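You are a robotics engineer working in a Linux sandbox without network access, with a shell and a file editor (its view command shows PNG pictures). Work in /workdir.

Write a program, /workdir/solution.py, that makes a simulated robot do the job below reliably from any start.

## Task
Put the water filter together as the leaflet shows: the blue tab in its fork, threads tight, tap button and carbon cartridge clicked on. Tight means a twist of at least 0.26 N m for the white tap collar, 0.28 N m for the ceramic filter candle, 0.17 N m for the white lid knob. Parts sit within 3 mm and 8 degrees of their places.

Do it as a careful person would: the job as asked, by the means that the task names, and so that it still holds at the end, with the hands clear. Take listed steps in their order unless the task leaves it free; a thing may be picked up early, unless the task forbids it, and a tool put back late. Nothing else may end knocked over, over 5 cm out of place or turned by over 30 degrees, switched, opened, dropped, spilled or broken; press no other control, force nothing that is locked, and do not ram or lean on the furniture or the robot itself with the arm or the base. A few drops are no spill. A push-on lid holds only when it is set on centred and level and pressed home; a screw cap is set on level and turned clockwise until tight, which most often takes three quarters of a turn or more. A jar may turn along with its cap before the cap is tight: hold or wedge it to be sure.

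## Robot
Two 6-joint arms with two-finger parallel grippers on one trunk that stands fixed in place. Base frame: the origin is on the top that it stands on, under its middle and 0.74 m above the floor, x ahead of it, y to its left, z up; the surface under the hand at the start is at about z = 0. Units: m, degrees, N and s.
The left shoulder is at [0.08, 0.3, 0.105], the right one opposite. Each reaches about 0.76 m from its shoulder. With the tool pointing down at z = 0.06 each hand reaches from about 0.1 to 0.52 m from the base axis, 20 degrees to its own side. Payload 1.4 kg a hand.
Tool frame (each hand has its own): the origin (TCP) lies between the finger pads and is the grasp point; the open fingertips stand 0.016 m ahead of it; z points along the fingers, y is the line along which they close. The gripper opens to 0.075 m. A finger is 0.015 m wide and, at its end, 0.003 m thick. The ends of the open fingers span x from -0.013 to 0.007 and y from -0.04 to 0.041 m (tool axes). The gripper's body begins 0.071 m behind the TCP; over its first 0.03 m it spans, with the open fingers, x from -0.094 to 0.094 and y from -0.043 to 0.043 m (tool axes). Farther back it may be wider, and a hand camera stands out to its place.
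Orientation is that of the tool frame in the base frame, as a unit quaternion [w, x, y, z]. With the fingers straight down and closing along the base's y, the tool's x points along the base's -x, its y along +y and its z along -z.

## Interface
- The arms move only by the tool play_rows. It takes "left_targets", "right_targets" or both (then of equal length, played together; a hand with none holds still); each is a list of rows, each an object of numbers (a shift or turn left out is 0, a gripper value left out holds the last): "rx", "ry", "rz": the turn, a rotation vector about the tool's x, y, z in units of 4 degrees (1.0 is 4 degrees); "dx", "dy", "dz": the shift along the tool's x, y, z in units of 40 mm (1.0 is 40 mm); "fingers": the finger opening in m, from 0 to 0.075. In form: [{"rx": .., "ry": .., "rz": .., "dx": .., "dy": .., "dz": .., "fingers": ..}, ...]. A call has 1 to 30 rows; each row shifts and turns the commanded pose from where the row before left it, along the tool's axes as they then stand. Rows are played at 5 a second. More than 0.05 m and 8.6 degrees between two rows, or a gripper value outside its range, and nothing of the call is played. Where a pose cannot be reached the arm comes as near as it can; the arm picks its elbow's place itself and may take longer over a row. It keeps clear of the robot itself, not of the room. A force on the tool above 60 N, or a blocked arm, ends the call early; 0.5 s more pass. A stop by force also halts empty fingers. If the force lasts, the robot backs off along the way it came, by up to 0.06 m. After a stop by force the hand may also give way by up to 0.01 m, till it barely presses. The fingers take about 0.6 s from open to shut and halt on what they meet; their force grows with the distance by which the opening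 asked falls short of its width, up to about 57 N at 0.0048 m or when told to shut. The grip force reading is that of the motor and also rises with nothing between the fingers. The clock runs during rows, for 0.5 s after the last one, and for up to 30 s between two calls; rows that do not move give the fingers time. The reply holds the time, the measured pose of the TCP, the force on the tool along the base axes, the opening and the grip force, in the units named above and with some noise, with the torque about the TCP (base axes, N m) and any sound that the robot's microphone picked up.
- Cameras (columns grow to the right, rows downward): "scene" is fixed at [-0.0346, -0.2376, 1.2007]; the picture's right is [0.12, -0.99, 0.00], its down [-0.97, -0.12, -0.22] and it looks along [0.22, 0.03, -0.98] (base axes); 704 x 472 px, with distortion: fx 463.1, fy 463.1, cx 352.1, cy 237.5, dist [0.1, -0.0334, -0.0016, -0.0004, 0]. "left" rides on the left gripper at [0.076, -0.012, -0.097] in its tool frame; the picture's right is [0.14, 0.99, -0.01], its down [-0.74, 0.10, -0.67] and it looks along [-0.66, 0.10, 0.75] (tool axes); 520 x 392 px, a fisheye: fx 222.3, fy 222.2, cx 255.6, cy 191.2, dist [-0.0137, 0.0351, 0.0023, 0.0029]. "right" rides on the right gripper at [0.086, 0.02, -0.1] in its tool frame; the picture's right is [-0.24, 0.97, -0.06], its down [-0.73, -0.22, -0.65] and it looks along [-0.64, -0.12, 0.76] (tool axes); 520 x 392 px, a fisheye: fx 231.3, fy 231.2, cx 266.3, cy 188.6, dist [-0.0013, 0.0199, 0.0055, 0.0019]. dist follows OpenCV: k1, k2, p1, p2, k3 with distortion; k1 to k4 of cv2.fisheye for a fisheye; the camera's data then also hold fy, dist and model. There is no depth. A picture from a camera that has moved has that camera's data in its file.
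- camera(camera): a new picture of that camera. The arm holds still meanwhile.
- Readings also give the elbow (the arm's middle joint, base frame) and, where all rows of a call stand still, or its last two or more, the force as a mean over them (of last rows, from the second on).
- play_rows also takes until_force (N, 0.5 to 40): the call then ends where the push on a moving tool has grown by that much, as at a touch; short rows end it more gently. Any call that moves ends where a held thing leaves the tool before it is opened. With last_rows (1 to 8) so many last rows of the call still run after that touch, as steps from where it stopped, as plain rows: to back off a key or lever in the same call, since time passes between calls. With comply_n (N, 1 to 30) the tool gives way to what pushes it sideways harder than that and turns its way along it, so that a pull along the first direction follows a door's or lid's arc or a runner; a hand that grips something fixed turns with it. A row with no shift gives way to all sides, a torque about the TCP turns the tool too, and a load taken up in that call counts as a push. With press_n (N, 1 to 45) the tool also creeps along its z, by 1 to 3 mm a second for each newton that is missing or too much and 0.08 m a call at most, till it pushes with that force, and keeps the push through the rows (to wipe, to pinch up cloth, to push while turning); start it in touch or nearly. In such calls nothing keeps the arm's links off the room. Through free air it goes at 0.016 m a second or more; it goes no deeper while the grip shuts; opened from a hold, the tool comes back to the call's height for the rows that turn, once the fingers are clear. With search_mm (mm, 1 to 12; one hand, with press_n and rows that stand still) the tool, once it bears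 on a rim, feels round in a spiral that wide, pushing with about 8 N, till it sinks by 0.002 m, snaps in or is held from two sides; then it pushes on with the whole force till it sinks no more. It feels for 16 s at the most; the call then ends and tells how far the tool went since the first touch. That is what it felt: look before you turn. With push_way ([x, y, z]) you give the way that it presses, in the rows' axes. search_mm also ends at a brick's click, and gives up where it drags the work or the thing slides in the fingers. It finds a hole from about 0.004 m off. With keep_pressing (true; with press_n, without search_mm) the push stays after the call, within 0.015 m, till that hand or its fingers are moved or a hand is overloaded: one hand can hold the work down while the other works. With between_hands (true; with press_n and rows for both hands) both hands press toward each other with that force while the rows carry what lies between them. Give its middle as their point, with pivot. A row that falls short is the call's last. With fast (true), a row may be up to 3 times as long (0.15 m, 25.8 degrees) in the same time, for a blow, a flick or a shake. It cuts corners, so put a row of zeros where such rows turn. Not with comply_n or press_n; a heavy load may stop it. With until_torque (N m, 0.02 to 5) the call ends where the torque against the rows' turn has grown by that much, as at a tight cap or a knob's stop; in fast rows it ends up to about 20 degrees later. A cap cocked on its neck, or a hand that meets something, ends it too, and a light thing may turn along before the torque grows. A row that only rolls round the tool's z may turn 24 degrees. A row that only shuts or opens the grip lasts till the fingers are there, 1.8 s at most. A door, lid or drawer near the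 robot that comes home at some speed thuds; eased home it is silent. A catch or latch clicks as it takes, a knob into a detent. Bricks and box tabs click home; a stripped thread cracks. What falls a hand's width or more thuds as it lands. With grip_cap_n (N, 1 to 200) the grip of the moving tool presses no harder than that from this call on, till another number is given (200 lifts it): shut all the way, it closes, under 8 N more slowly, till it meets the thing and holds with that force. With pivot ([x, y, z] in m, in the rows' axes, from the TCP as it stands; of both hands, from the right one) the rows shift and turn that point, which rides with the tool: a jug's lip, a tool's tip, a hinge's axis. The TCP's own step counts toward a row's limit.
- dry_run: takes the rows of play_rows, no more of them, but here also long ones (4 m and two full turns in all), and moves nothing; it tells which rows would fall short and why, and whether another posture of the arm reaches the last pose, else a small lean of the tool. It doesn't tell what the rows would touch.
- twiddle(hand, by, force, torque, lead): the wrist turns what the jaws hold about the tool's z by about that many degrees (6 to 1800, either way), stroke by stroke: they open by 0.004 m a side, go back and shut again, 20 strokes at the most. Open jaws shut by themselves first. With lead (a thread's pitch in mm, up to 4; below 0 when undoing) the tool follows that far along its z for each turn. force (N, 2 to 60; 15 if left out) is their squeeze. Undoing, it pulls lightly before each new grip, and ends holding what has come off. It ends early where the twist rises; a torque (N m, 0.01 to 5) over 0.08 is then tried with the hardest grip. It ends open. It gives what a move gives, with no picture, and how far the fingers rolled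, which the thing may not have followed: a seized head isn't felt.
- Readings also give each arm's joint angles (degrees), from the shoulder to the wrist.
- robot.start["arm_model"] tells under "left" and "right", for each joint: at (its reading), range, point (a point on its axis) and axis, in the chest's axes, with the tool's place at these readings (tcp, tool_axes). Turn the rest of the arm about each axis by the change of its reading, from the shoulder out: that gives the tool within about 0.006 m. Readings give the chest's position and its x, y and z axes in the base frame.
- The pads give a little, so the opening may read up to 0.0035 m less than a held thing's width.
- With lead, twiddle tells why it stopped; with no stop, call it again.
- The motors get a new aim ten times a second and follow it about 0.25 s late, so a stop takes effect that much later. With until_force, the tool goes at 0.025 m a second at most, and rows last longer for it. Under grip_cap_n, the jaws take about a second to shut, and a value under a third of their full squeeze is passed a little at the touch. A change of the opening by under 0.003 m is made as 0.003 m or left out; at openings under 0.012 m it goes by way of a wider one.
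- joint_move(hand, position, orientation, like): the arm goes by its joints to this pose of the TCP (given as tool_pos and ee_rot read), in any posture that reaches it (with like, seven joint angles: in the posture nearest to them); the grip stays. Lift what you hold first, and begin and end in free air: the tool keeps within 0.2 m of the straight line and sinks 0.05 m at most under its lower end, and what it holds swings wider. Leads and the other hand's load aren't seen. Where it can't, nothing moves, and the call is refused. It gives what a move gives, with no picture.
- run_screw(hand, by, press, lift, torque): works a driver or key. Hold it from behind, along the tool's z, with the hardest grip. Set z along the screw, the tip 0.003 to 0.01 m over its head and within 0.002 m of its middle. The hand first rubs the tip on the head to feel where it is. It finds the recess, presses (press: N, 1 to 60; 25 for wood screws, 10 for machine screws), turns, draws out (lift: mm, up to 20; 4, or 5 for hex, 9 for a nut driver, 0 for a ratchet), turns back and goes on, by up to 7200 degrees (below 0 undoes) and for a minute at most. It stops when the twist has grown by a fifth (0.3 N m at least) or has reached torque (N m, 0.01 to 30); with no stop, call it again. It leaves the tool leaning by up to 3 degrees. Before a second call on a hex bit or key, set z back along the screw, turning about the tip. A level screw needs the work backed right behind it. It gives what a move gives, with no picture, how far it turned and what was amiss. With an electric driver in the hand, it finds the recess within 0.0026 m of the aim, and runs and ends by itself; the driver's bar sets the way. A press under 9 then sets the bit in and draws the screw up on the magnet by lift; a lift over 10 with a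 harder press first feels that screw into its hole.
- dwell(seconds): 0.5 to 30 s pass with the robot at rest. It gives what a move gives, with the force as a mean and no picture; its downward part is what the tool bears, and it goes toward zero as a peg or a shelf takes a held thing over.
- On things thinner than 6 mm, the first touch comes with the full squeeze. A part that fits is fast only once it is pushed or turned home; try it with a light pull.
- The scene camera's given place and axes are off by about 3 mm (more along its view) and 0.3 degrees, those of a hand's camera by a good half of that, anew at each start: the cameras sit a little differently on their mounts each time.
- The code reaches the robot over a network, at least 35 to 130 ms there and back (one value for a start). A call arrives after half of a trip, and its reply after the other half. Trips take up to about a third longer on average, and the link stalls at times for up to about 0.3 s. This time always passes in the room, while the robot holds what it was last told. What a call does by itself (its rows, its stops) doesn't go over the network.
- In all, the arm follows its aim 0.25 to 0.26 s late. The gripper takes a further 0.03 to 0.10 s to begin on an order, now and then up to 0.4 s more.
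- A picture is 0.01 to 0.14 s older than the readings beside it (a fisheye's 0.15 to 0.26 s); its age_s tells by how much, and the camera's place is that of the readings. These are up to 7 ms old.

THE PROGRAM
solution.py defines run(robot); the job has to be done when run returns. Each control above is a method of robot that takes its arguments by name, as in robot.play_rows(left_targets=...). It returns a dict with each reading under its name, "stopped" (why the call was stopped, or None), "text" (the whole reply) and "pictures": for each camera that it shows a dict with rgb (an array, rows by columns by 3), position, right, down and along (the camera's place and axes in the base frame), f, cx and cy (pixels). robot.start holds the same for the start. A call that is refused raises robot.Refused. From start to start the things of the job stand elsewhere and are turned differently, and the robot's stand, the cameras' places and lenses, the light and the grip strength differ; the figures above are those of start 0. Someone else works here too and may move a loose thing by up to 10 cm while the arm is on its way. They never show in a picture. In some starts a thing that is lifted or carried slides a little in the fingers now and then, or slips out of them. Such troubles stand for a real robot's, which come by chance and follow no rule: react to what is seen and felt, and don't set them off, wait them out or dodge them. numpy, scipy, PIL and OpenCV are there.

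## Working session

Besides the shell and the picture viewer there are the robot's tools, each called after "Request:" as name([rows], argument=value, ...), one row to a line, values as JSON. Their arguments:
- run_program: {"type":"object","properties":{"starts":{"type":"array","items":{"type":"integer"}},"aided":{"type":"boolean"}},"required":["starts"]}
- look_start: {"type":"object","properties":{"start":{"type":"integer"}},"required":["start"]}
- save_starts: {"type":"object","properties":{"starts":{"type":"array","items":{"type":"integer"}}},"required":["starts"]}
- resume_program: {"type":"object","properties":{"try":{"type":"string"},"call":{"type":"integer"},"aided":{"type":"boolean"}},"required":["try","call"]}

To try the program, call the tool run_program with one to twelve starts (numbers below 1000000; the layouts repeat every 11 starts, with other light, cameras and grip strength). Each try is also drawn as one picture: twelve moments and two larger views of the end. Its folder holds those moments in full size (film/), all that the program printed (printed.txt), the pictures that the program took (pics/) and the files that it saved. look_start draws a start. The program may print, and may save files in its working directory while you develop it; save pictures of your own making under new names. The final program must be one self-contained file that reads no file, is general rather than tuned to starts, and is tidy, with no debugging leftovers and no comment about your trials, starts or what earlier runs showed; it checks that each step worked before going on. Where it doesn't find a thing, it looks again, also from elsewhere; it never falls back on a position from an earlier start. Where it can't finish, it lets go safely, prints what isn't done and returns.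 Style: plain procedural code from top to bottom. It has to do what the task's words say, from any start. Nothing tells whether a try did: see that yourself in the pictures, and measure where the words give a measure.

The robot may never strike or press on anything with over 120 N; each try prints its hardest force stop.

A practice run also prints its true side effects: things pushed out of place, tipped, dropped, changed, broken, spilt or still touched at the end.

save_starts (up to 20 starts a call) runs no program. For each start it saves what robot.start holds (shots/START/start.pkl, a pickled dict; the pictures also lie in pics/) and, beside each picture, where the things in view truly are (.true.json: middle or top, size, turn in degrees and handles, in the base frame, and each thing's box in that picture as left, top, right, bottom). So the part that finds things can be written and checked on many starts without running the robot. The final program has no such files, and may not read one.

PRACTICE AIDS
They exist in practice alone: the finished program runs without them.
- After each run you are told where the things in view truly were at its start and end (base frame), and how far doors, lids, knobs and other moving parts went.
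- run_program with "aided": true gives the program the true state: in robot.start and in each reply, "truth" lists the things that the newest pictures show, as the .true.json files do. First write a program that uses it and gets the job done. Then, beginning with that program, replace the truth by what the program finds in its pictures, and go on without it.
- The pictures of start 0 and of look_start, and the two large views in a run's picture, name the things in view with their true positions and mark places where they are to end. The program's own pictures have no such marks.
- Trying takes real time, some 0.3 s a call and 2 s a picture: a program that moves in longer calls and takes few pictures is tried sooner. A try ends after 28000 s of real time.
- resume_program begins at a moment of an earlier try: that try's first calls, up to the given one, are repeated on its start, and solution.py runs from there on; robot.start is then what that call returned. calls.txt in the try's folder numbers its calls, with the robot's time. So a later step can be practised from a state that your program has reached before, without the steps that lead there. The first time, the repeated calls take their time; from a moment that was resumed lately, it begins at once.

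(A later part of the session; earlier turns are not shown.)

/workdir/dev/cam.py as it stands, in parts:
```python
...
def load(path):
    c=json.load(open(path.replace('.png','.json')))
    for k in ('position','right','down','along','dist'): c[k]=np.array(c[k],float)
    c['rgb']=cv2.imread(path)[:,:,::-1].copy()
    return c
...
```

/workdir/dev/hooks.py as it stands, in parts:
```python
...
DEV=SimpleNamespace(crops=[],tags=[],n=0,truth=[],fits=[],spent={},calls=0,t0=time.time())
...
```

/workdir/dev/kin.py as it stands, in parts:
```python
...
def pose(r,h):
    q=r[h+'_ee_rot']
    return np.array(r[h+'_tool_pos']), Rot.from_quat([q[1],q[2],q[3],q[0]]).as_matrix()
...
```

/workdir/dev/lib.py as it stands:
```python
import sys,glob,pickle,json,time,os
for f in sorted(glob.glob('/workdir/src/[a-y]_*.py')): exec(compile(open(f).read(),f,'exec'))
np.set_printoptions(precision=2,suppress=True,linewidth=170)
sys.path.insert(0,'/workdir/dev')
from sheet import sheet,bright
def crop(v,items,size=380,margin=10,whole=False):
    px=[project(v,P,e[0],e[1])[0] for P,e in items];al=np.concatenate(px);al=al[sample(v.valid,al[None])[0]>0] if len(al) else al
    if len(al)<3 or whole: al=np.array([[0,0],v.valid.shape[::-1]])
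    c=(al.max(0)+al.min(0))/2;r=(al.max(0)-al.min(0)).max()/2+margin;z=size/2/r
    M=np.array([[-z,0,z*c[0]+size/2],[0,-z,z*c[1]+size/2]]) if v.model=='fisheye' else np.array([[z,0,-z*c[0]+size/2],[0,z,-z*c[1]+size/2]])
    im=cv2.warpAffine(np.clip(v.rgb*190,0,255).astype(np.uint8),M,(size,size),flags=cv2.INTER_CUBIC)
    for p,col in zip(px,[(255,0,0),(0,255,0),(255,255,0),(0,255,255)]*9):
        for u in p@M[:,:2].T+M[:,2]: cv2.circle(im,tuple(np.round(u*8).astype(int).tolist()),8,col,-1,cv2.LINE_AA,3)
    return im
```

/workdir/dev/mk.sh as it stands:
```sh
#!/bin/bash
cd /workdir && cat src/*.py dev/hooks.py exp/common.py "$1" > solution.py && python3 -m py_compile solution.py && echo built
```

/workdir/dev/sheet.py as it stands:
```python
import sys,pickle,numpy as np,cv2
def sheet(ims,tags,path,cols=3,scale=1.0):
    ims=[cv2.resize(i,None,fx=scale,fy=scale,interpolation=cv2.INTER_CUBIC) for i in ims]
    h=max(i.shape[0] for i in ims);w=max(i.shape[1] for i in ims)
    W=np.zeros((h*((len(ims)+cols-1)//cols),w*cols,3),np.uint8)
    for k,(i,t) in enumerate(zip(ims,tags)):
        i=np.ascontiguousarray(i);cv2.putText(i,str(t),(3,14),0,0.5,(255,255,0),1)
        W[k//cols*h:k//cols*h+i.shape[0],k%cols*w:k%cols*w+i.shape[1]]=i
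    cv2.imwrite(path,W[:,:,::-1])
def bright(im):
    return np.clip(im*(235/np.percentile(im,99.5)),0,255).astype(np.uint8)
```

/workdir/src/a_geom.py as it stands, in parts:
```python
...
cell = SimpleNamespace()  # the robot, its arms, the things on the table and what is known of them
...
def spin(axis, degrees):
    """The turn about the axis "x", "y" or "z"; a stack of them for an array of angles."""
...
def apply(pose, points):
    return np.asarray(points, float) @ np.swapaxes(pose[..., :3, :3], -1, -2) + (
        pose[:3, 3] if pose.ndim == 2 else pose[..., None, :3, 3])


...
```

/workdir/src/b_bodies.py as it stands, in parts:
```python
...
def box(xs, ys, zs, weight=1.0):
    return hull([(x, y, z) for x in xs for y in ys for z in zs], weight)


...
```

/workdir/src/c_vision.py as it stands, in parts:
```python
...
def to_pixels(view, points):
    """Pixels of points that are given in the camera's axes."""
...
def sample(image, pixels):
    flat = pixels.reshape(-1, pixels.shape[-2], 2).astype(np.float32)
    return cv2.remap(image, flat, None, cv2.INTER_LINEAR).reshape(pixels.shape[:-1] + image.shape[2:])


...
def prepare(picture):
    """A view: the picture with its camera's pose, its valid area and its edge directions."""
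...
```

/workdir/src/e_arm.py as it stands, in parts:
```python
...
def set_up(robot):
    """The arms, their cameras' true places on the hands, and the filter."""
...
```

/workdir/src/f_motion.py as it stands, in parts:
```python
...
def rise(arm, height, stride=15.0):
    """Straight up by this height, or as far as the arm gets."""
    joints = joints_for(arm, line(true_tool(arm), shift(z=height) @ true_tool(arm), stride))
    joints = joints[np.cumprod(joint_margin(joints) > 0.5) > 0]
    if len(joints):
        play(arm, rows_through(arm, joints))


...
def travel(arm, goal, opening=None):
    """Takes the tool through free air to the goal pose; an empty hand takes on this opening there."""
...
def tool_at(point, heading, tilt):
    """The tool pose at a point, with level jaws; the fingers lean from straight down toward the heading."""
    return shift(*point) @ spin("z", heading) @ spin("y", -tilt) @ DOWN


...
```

Request:
resume_program(try="019_start6", call=254, aided=true)

```text
start 6: the program ran to its end; ended at 551 s after 55 calls; force stops 0; side effects: none; picture: runs/021_start6/film.png
truly, at the start (base frame, m): filter base middle [0.341, -0.016, 0.061], turned -78.0 degrees; red tap seal middle [0.172, -0.004, 0.001], turned -61.0 degrees; tap spindle middle [0.271, 0.136, 0.028], turned -157.0 degrees; mineral stone cartridge middle [0.338, 0.214, 0.018], turned -98.0 degrees; candle deck middle [0.508, 0.499, 0.021], turned -87.0 degrees; black rubber washer middle [0.202, 0.152, 0.001], turned -155.0 degrees; blue mesh sleeve middle [0.308, 0.333, 0.032], turned -130.0 degrees; black rubber washer middle [0.263, -0.179, 0.001], turned 176.0 degrees; blue mesh sleeve middle [0.369, -0.424, 0.032], turned 19.0 degrees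; black rubber washer middle [0.207, -0.149, 0.001], turned -65.0 degrees; blue mesh sleeve middle [0.205, -0.398, 0.032], turned 137.0 degrees; clear upper tank middle [0.486, 0.231, 0.055], turned 175.0 degrees; blue filter lid middle [0.454, -0.236, 0.022], turned -30.0 degrees; white tap collar middle [0.354, 0.283, 0.009], turned -110.0 degrees; blue tap button middle [0.152, 0.076, 0.008], turned -144.0 degrees; black carbon cartridge middle [0.146, 0.404, 0.013], turned -171.0 degrees
truly, at the end (base frame, m): filter base middle [0.34, -0.015, 0.061], turned -78.0 degrees; candle deck middle [0.364, -0.013, 0.135], turned -83.0 degrees; black rubber washer middle [0.202, 0.152, 0.001], turned -155.0 degrees; blue mesh sleeve middle [0.308, 0.333, 0.032], turned -130.0 degrees; black rubber washer middle [0.263, -0.179, 0.001], turned 176.0 degrees; blue mesh sleeve middle [0.369, -0.424, 0.032], turned 19.0 degrees; black rubber washer middle [0.207, -0.149, 0.001], turned -65.0 degrees; blue mesh sleeve middle [0.205, -0.398, 0.032], turned 137.0 degrees; clear upper tank middle [0.486, 0.231, 0.055], turned 175.0 degrees; blue filter lid middle [0.454, -0.236, 0.022], turned -30.0 degrees; white tap collar middle [0.246, -0.028, 0.085], turned -150.0 degrees; blue tap button middle [0.246, -0.028, 0.109], turned -140.0 degrees; black carbon cartridge middle [0.317, 0.033, 0.07], turned -122.0 degrees; ceramic filter candle middle [0.501, -0.052, 0.017], turned -142.0 degrees; ceramic filter candle middle [0.5, 0.055, 0.017], turned -113.0 degrees; ceramic filter candle middle [0.158, -0.271, 0.017], turned -59.0 degrees
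nk 0.18 left [-2.5 -0.3  7.6] [0.6 0.8 4.8]
[20|467]   >> the left tool went since the first touch: [-0.0002, -0.0002, 0.0004] | the left tool went since the first touch=[-0.0002, -0.0002, 0.0004]
[20|484] searched [-0.6  1.4  7.9] [-0.1  0.3  5.2]
[21|485] 10 [-0.9  1.4  7.4] [ 0.3 -0.9 10.2]
[22|486] 15 [-1.   1.6  6.8] [ 0.4 -1.1 14.7]
[23|488] 20 [-1.5  1.8  5.7] [-0.2 -1.7 18.6]
[24|489] 25 [-3.9  5.2  0.2] [-1.  -0.3 20.1]
[25|491] 30 [-6.   8.3 -5.4] [-1.3  0.9 23.5]
[26|492] 35 [ -7.1   9.6 -10.7] [-2.   1.3 28.7]
[27|494] 40 [-17.4  18.5 -25.4] [-2.2  1.8 26.1]
[28|495] 45 [-16.9  19.2 -40.7] [-2.6  1.5 27.3]
[29|497] [-15.4  18.1 -36. ] [-5.6  4.1  8.8]
[32|500] seat carbon 0.24 [ 0.2 -1.4  5.8 -1.2 -5.   0. ]
[32|500]   truth carbon [(array([317.,  33.,  70.]), 91, [0.039, 0.101])] base [(array([340., -15.,  61.]), 0, -78.0)]
[32|500] KEPT carbon.pkl
[32|500] deck [('left', 30, 70, 70, 0, 32.7), ('left', 40, 70, 70, 0, 31.4), ('left', 50, 70, 70, 0, 30.1)]
[42|517] picked 15.2 56.1 width 16.27
[44|522] align 0.61 0.62 hold change [-0.8  0.7  0.1  1.1 -0.  -1.3] err [-3.8  3.9 -6.1] lean 1.68 part [360.1   1.2 118. ] open 15.2
[44|522]   truth deck [(array([362., -11., 140.]), 1, [0.116, 0.163])] base [(array([340., -15.,  61.]), 0, -78.0)]
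[46|524] align 0.61 0.59 hold change [-0.   0.1  0.1  0.1 -0.1 -0.7] err [-0.6 -0.6  1.2] lean 0.4 part [363.7  -3.1 125.3] open 15.2
[46|524]   truth deck [(array([367., -15., 148.]), 1, [0.124, 0.171])] base [(array([340., -15.,  61.]), 0, -78.0)]
[48|525] align 0.62 0.59 hold change [ 0.   0.1  0.  -0.  -0.  -0. ] err [-0.  -0.6  0.1] lean 0.14 part [364.3  -3.  124.2] open 15.2
[48|525]   truth deck [(array([367., -15., 146.]), 1, [0.123, 0.17])] base [(array([340., -15.,  61.]), 0, -78.0)]
[48|525] KEPT deck_above.pkl
[49|528] sunk 9.36 left [ 1.1 -0.9  6.2] [ 0.8 -2.   1.5]
[50|530] sunk 0.09 left [ 1.2 -0.9  6.1] [-0.9  0.1  1.8]
[51|532] sunk 0.81 left [ 1.2 -1.   5.3] [-1.  -0.1  2.8]
[52|532]   >> the left tool went since the first touch: [0.0, -0.0006, -0.0001] | the left tool went since the first touch=[0.0, -0.0006, -0.0001]
[52|549] searched [0.1 0.4 4.9] [-0.1 -1.6  3.5]
[55|551] seat deck 0.55 [-1.8 -0.3  3.8  0.8 -2.7 -0. ]
[55|551]   truth deck [(array([364., -13., 135.]), 3, [0.108, 0.161])] base [(array([340., -15.,  61.]), 0, -78.0)]
[55|551] KEPT deck.pkl
real 254 cpu 5 {'play_rows': [17, 18, 31], 'camera': [10, 6, 0], 'play_rows+load': [9, 22, 19], 'play_rows+press+load': [19, 184, 94]}
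```

```bash
cd /workdir; cut -c1-200 runs/021_start6/printed.txt | grep -v "  truth" | head -22
```

```text
[0|407] carbon [('left', 10, 170, 40, 0, 27.7), ('left', 20, 170, 40, 0, 27.7), ('left', 0, 170, 150, 0, 19.1)]
[10|422] picked 50.8 32.1 width 51.92
[12|426] align 0.6 0.52 hold change [-2.6  0.6  1.4  0.6  0.5 -0. ] err [ 7.7 -5.6 -0. ] lean 0.89 part [360.9  -1.9  90.4] open 51.2
[14|427] align 0.61 0.48 hold change [-0.5 -0.1  0.7  0.4 -0.3  0. ] err [0.6 0.1 0.4] lean 0.89 part [353.1   4.   90.8] open 51.2
[14|427] KEPT carbon_above.pkl
[15|430] sunk 8.5 left [-0.2  1.   8.7] [ 2.5 -2.7  3. ]
[16|430]   >> the left tool went since the first touch: [-0.0002, 0.0007, 0.0] | the left tool went since the first touch=[-0.0002, 0.0007, 0.0]
[16|447] searched [-1.8  0.3  7.4] [-0.2  0.3  5.1]
[17|448] sunk -0.1 left [-1.9 -0.1  7.5] [-1.5  3.8  5.6]
[18|448]   >> the left tool went since the first touch: [-0.0011, -0.001, -0.0003] | the left tool went since the first touch=[-0.0011, -0.001, -0.0003]
[18|465] searched [-2.8 -0.6  7.8] [-0.3  0.6  5.4]
[19|467] sunk 0.18 left [-2.5 -0.3  7.6] [0.6 0.8 4.8]
[20|467]   >> the left tool went since the first touch: [-0.0002, -0.0002, 0.0004] | the left tool went since the first touch=[-0.0002, -0.0002, 0.0004]
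[20|484] searched [-0.6  1.4  7.9] [-0.1  0.3  5.2]
[21|485] 10 [-0.9  1.4  7.4] [ 0.3 -0.9 10.2]
[22|486] 15 [-1.   1.6  6.8] [ 0.4 -1.1 14.7]
[23|488] 20 [-1.5  1.8  5.7] [-0.2 -1.7 18.6]
[24|489] 25 [-3.9  5.2  0.2] [-1.  -0.3 20.1]
[25|491] 30 [-6.   8.3 -5.4] [-1.3  0.9 23.5]
[26|492] 35 [ -7.1   9.6 -10.7] [-2.   1.3 28.7]
[27|494] 40 [-17.4  18.5 -25.4] [-2.2  1.8 26.1]
[28|495] 45 [-16.9  19.2 -40.7] [-2.6  1.5 27.3]
```

View /workdir/runs/021_start6/fits00.jpg

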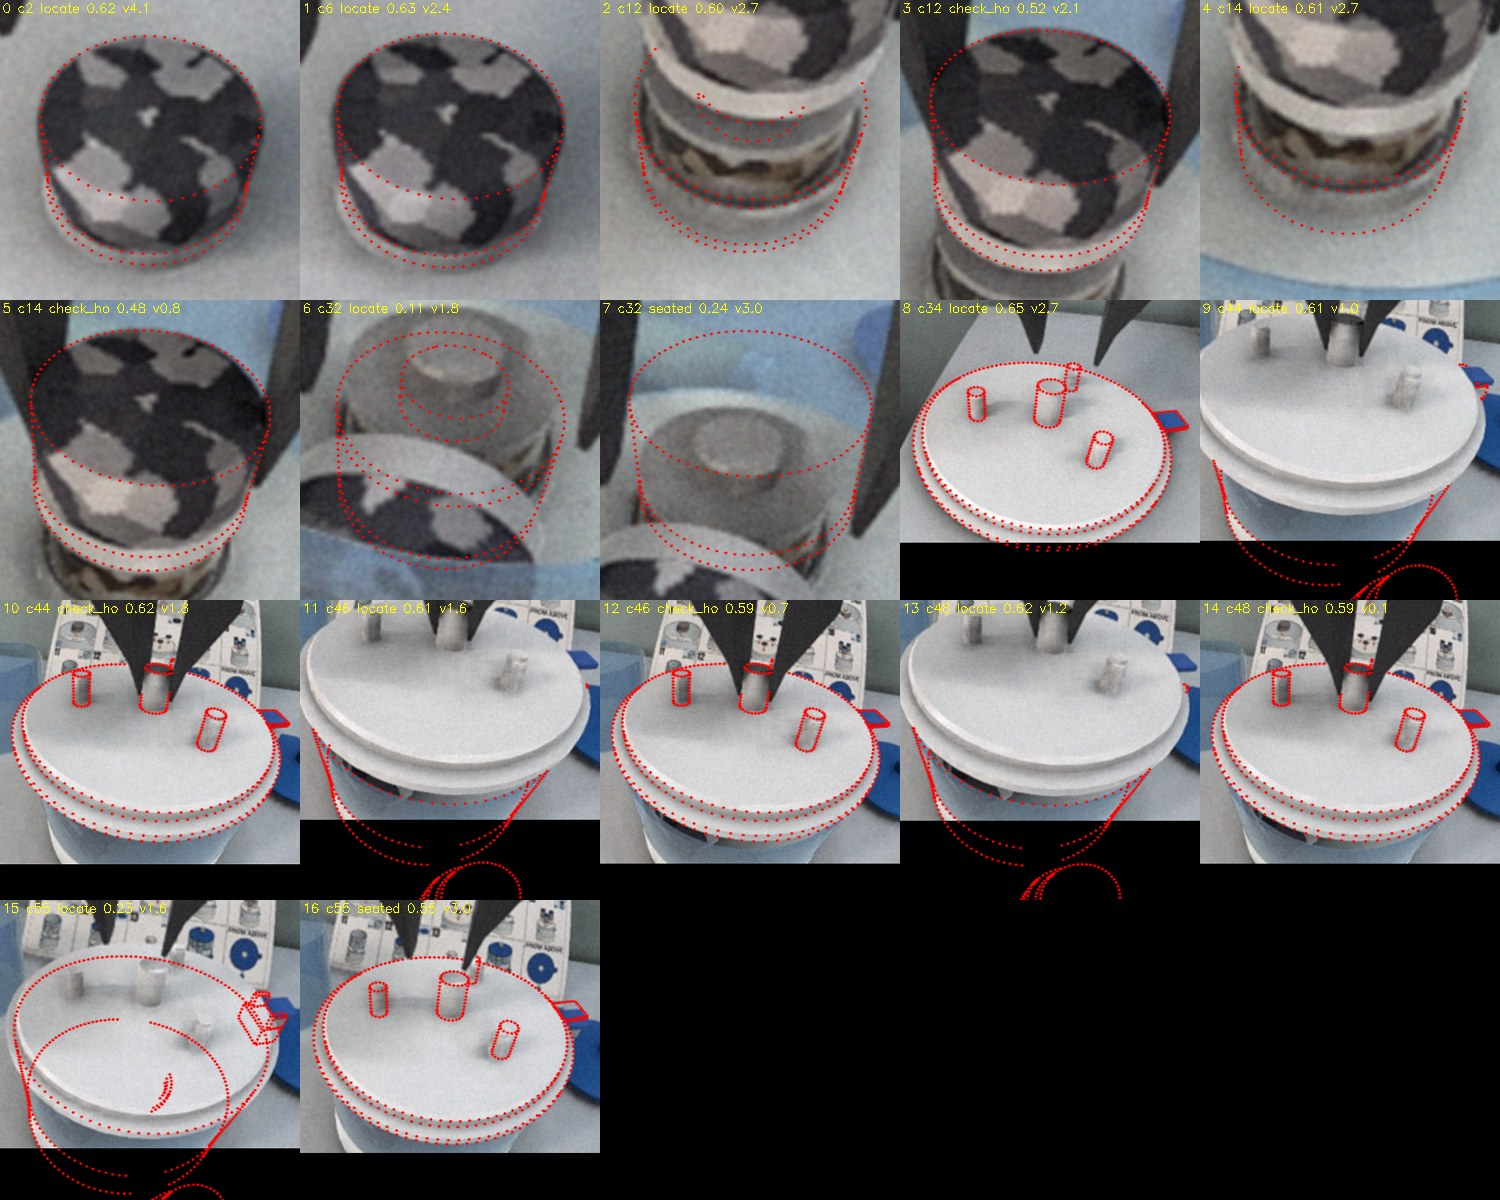

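```bash
cd /workdir; cat > /tmp/sc.py <<'EOF'
exec(open('/workdir/dev/lib.py').read())
def top(view,z,step=1.5):
    xs,ys=np.arange(760,-60,-step),np.arange(820,-760,-step);X,Y=np.meshgrid(xs,ys,indexing='ij')
    px=to_pixels(view,apply(inv(view.pose),np.stack([X,Y,z+0*X],-1)))
    return sample(view.rgb,px)
ims=[]
for n in map(int,sys.argv[1:]):
    S=pickle.load(open(f'/workdir/shots/{n}/start.pkl','rb'));v=prepare(S['pictures']['scene']);print(n,v.pose[:3,3],v.f)
    ims.append(np.clip(top(v,10)*200,0,255).astype(np.uint8))
sheet(ims,sys.argv[1:],'/tmp/m.png',cols=2,scale=0.9)
EOF
python3 /tmp/sc.py 0 1 2 3 4 5
```

```text
0 [ -34.6 -237.6 1200.7] 463.1
1 [-155.8  -30.3 1440.2] 632.8
2 [ 116.6  224.6 1153.5] 473.2
3 [  83.7  336.7 1108.6] 452.5
4 [  52.4  425.  1129. ] 481.6
5 [  64.6  266.  1148. ] 566.4
```

View /tmp/m.png

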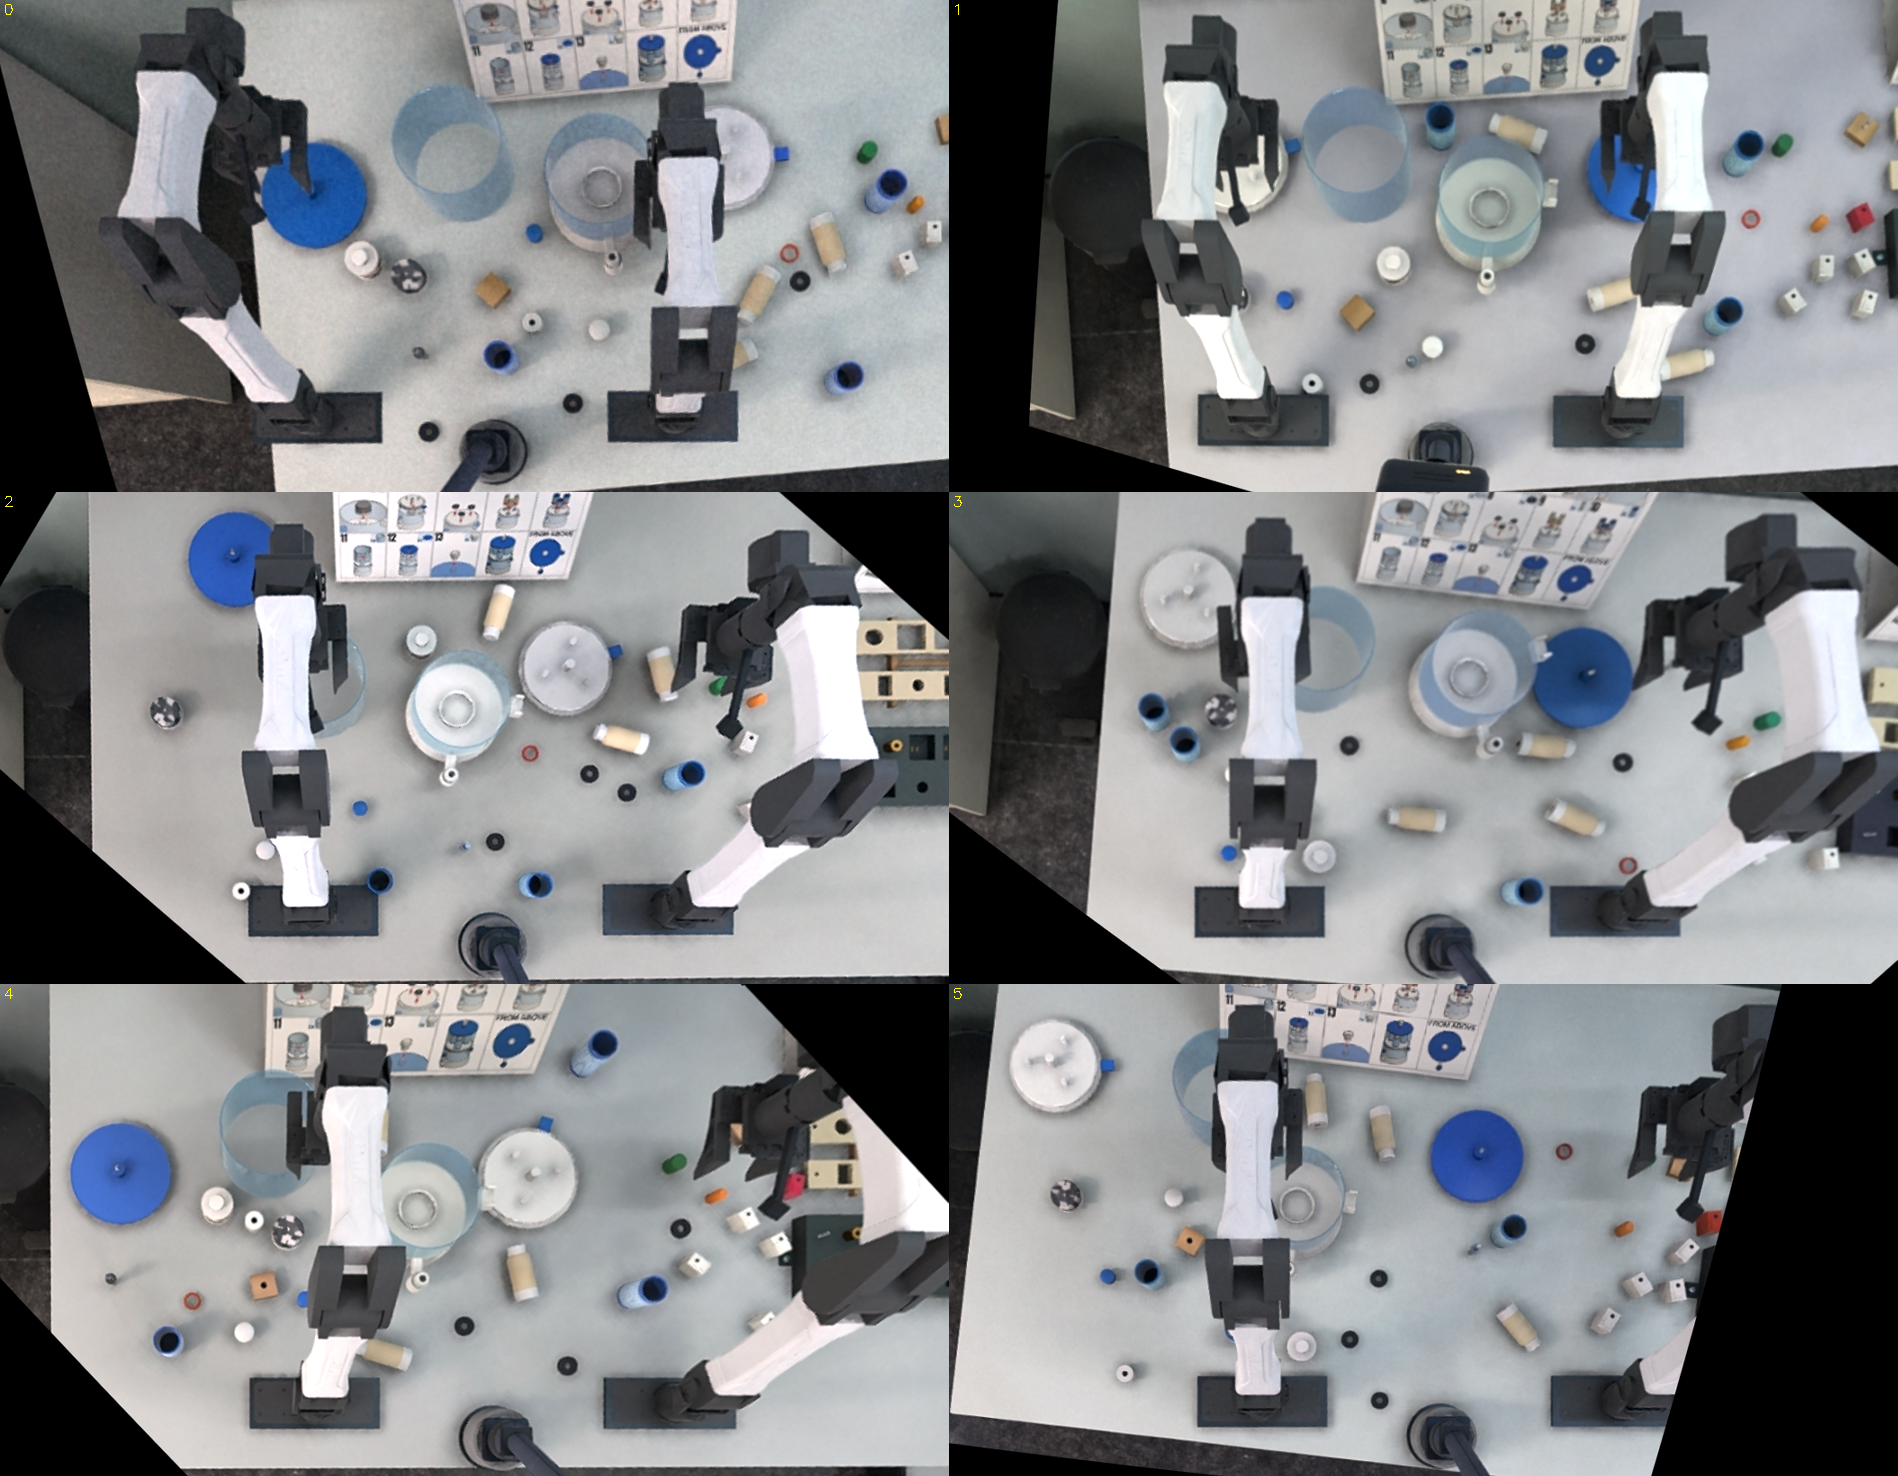

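```bash
cd /workdir; cat > /tmp/sc2.py <<'EOF'
exec(open('/workdir/dev/lib.py').read())
ims=[];tags=[]
for n in (0,1,3,7,9,10):
    S=pickle.load(open(f'/workdir/shots/{n}/start.pkl','rb'));ims.append(bright(S['pictures']['scene']['rgb']));tags.append(n)
sheet(ims,tags,'/tmp/m.png',cols=2,scale=1.0)
EOF
python3 /tmp/sc2.py
```

```text
(no output)
```

View /tmp/m.png

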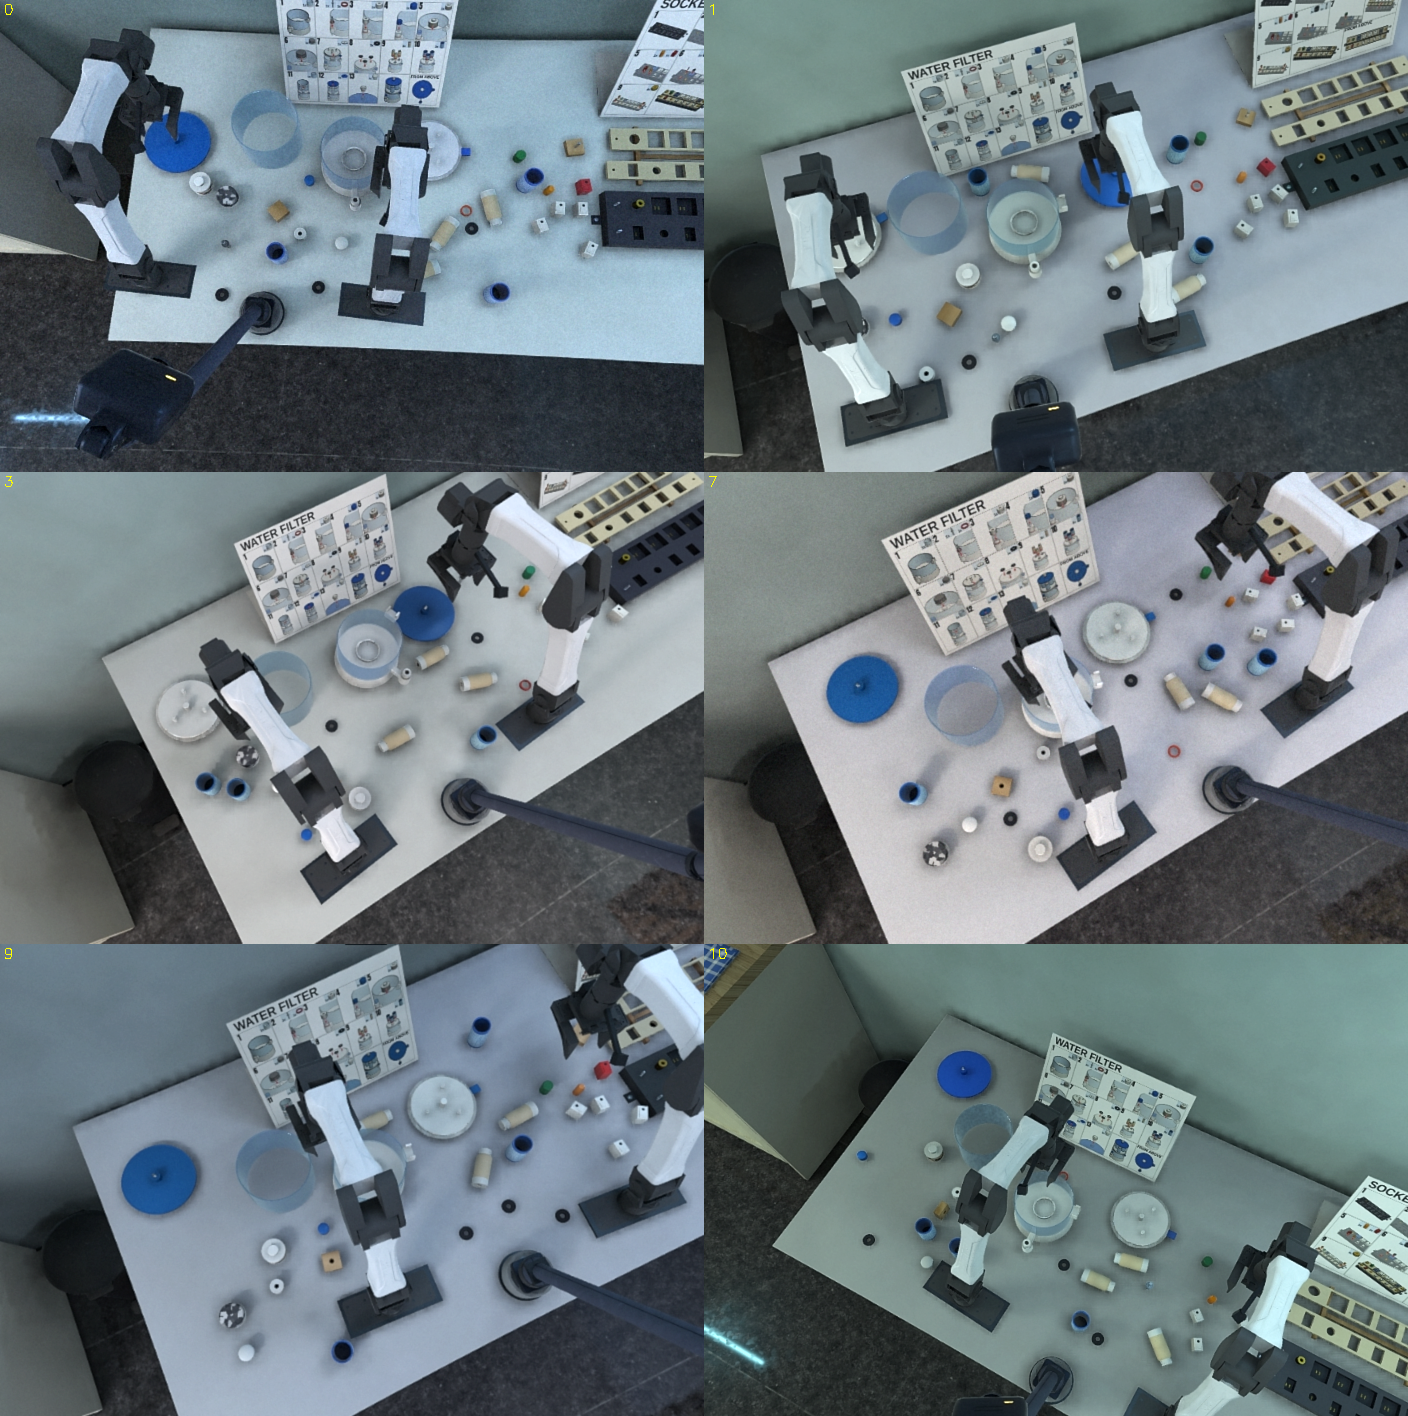

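```bash
cd /workdir; cat > exp/e12.py <<'EOF'
def experiment(robot):
    set_up(robot);cell.clutter=[box((-100,900),(-1200,1200),(-10,130)),box((600,900),(-1200,1200),(0,400))];out={}
    T0=list(DEV.truth)
    for arm in cell.arms:
        rise(arm,50)
    for arm in cell.arms:
        travel(arm,arm.foot@spin('z',0)@tool_at((290,0,260),0,40))
        out[arm.name]=robot.camera(camera=arm.name)['pictures'][arm.name]
        travel(arm,arm.foot@spin('z',105*arm.side)@tool_at((270,0,250),0,40))
    out['scene']=robot.camera(camera='scene')['pictures']['scene'];out['truth']=DEV.truth;out['truth0']=T0;out['reply']={k:v for k,v in cell.reply.items() if k!='pictures'}
    out['start']=robot.start
    pickle.dump(out,open('survey.pkl','wb'))
EOF
dev/mk.sh exp/e12.py
```

```text
built
```

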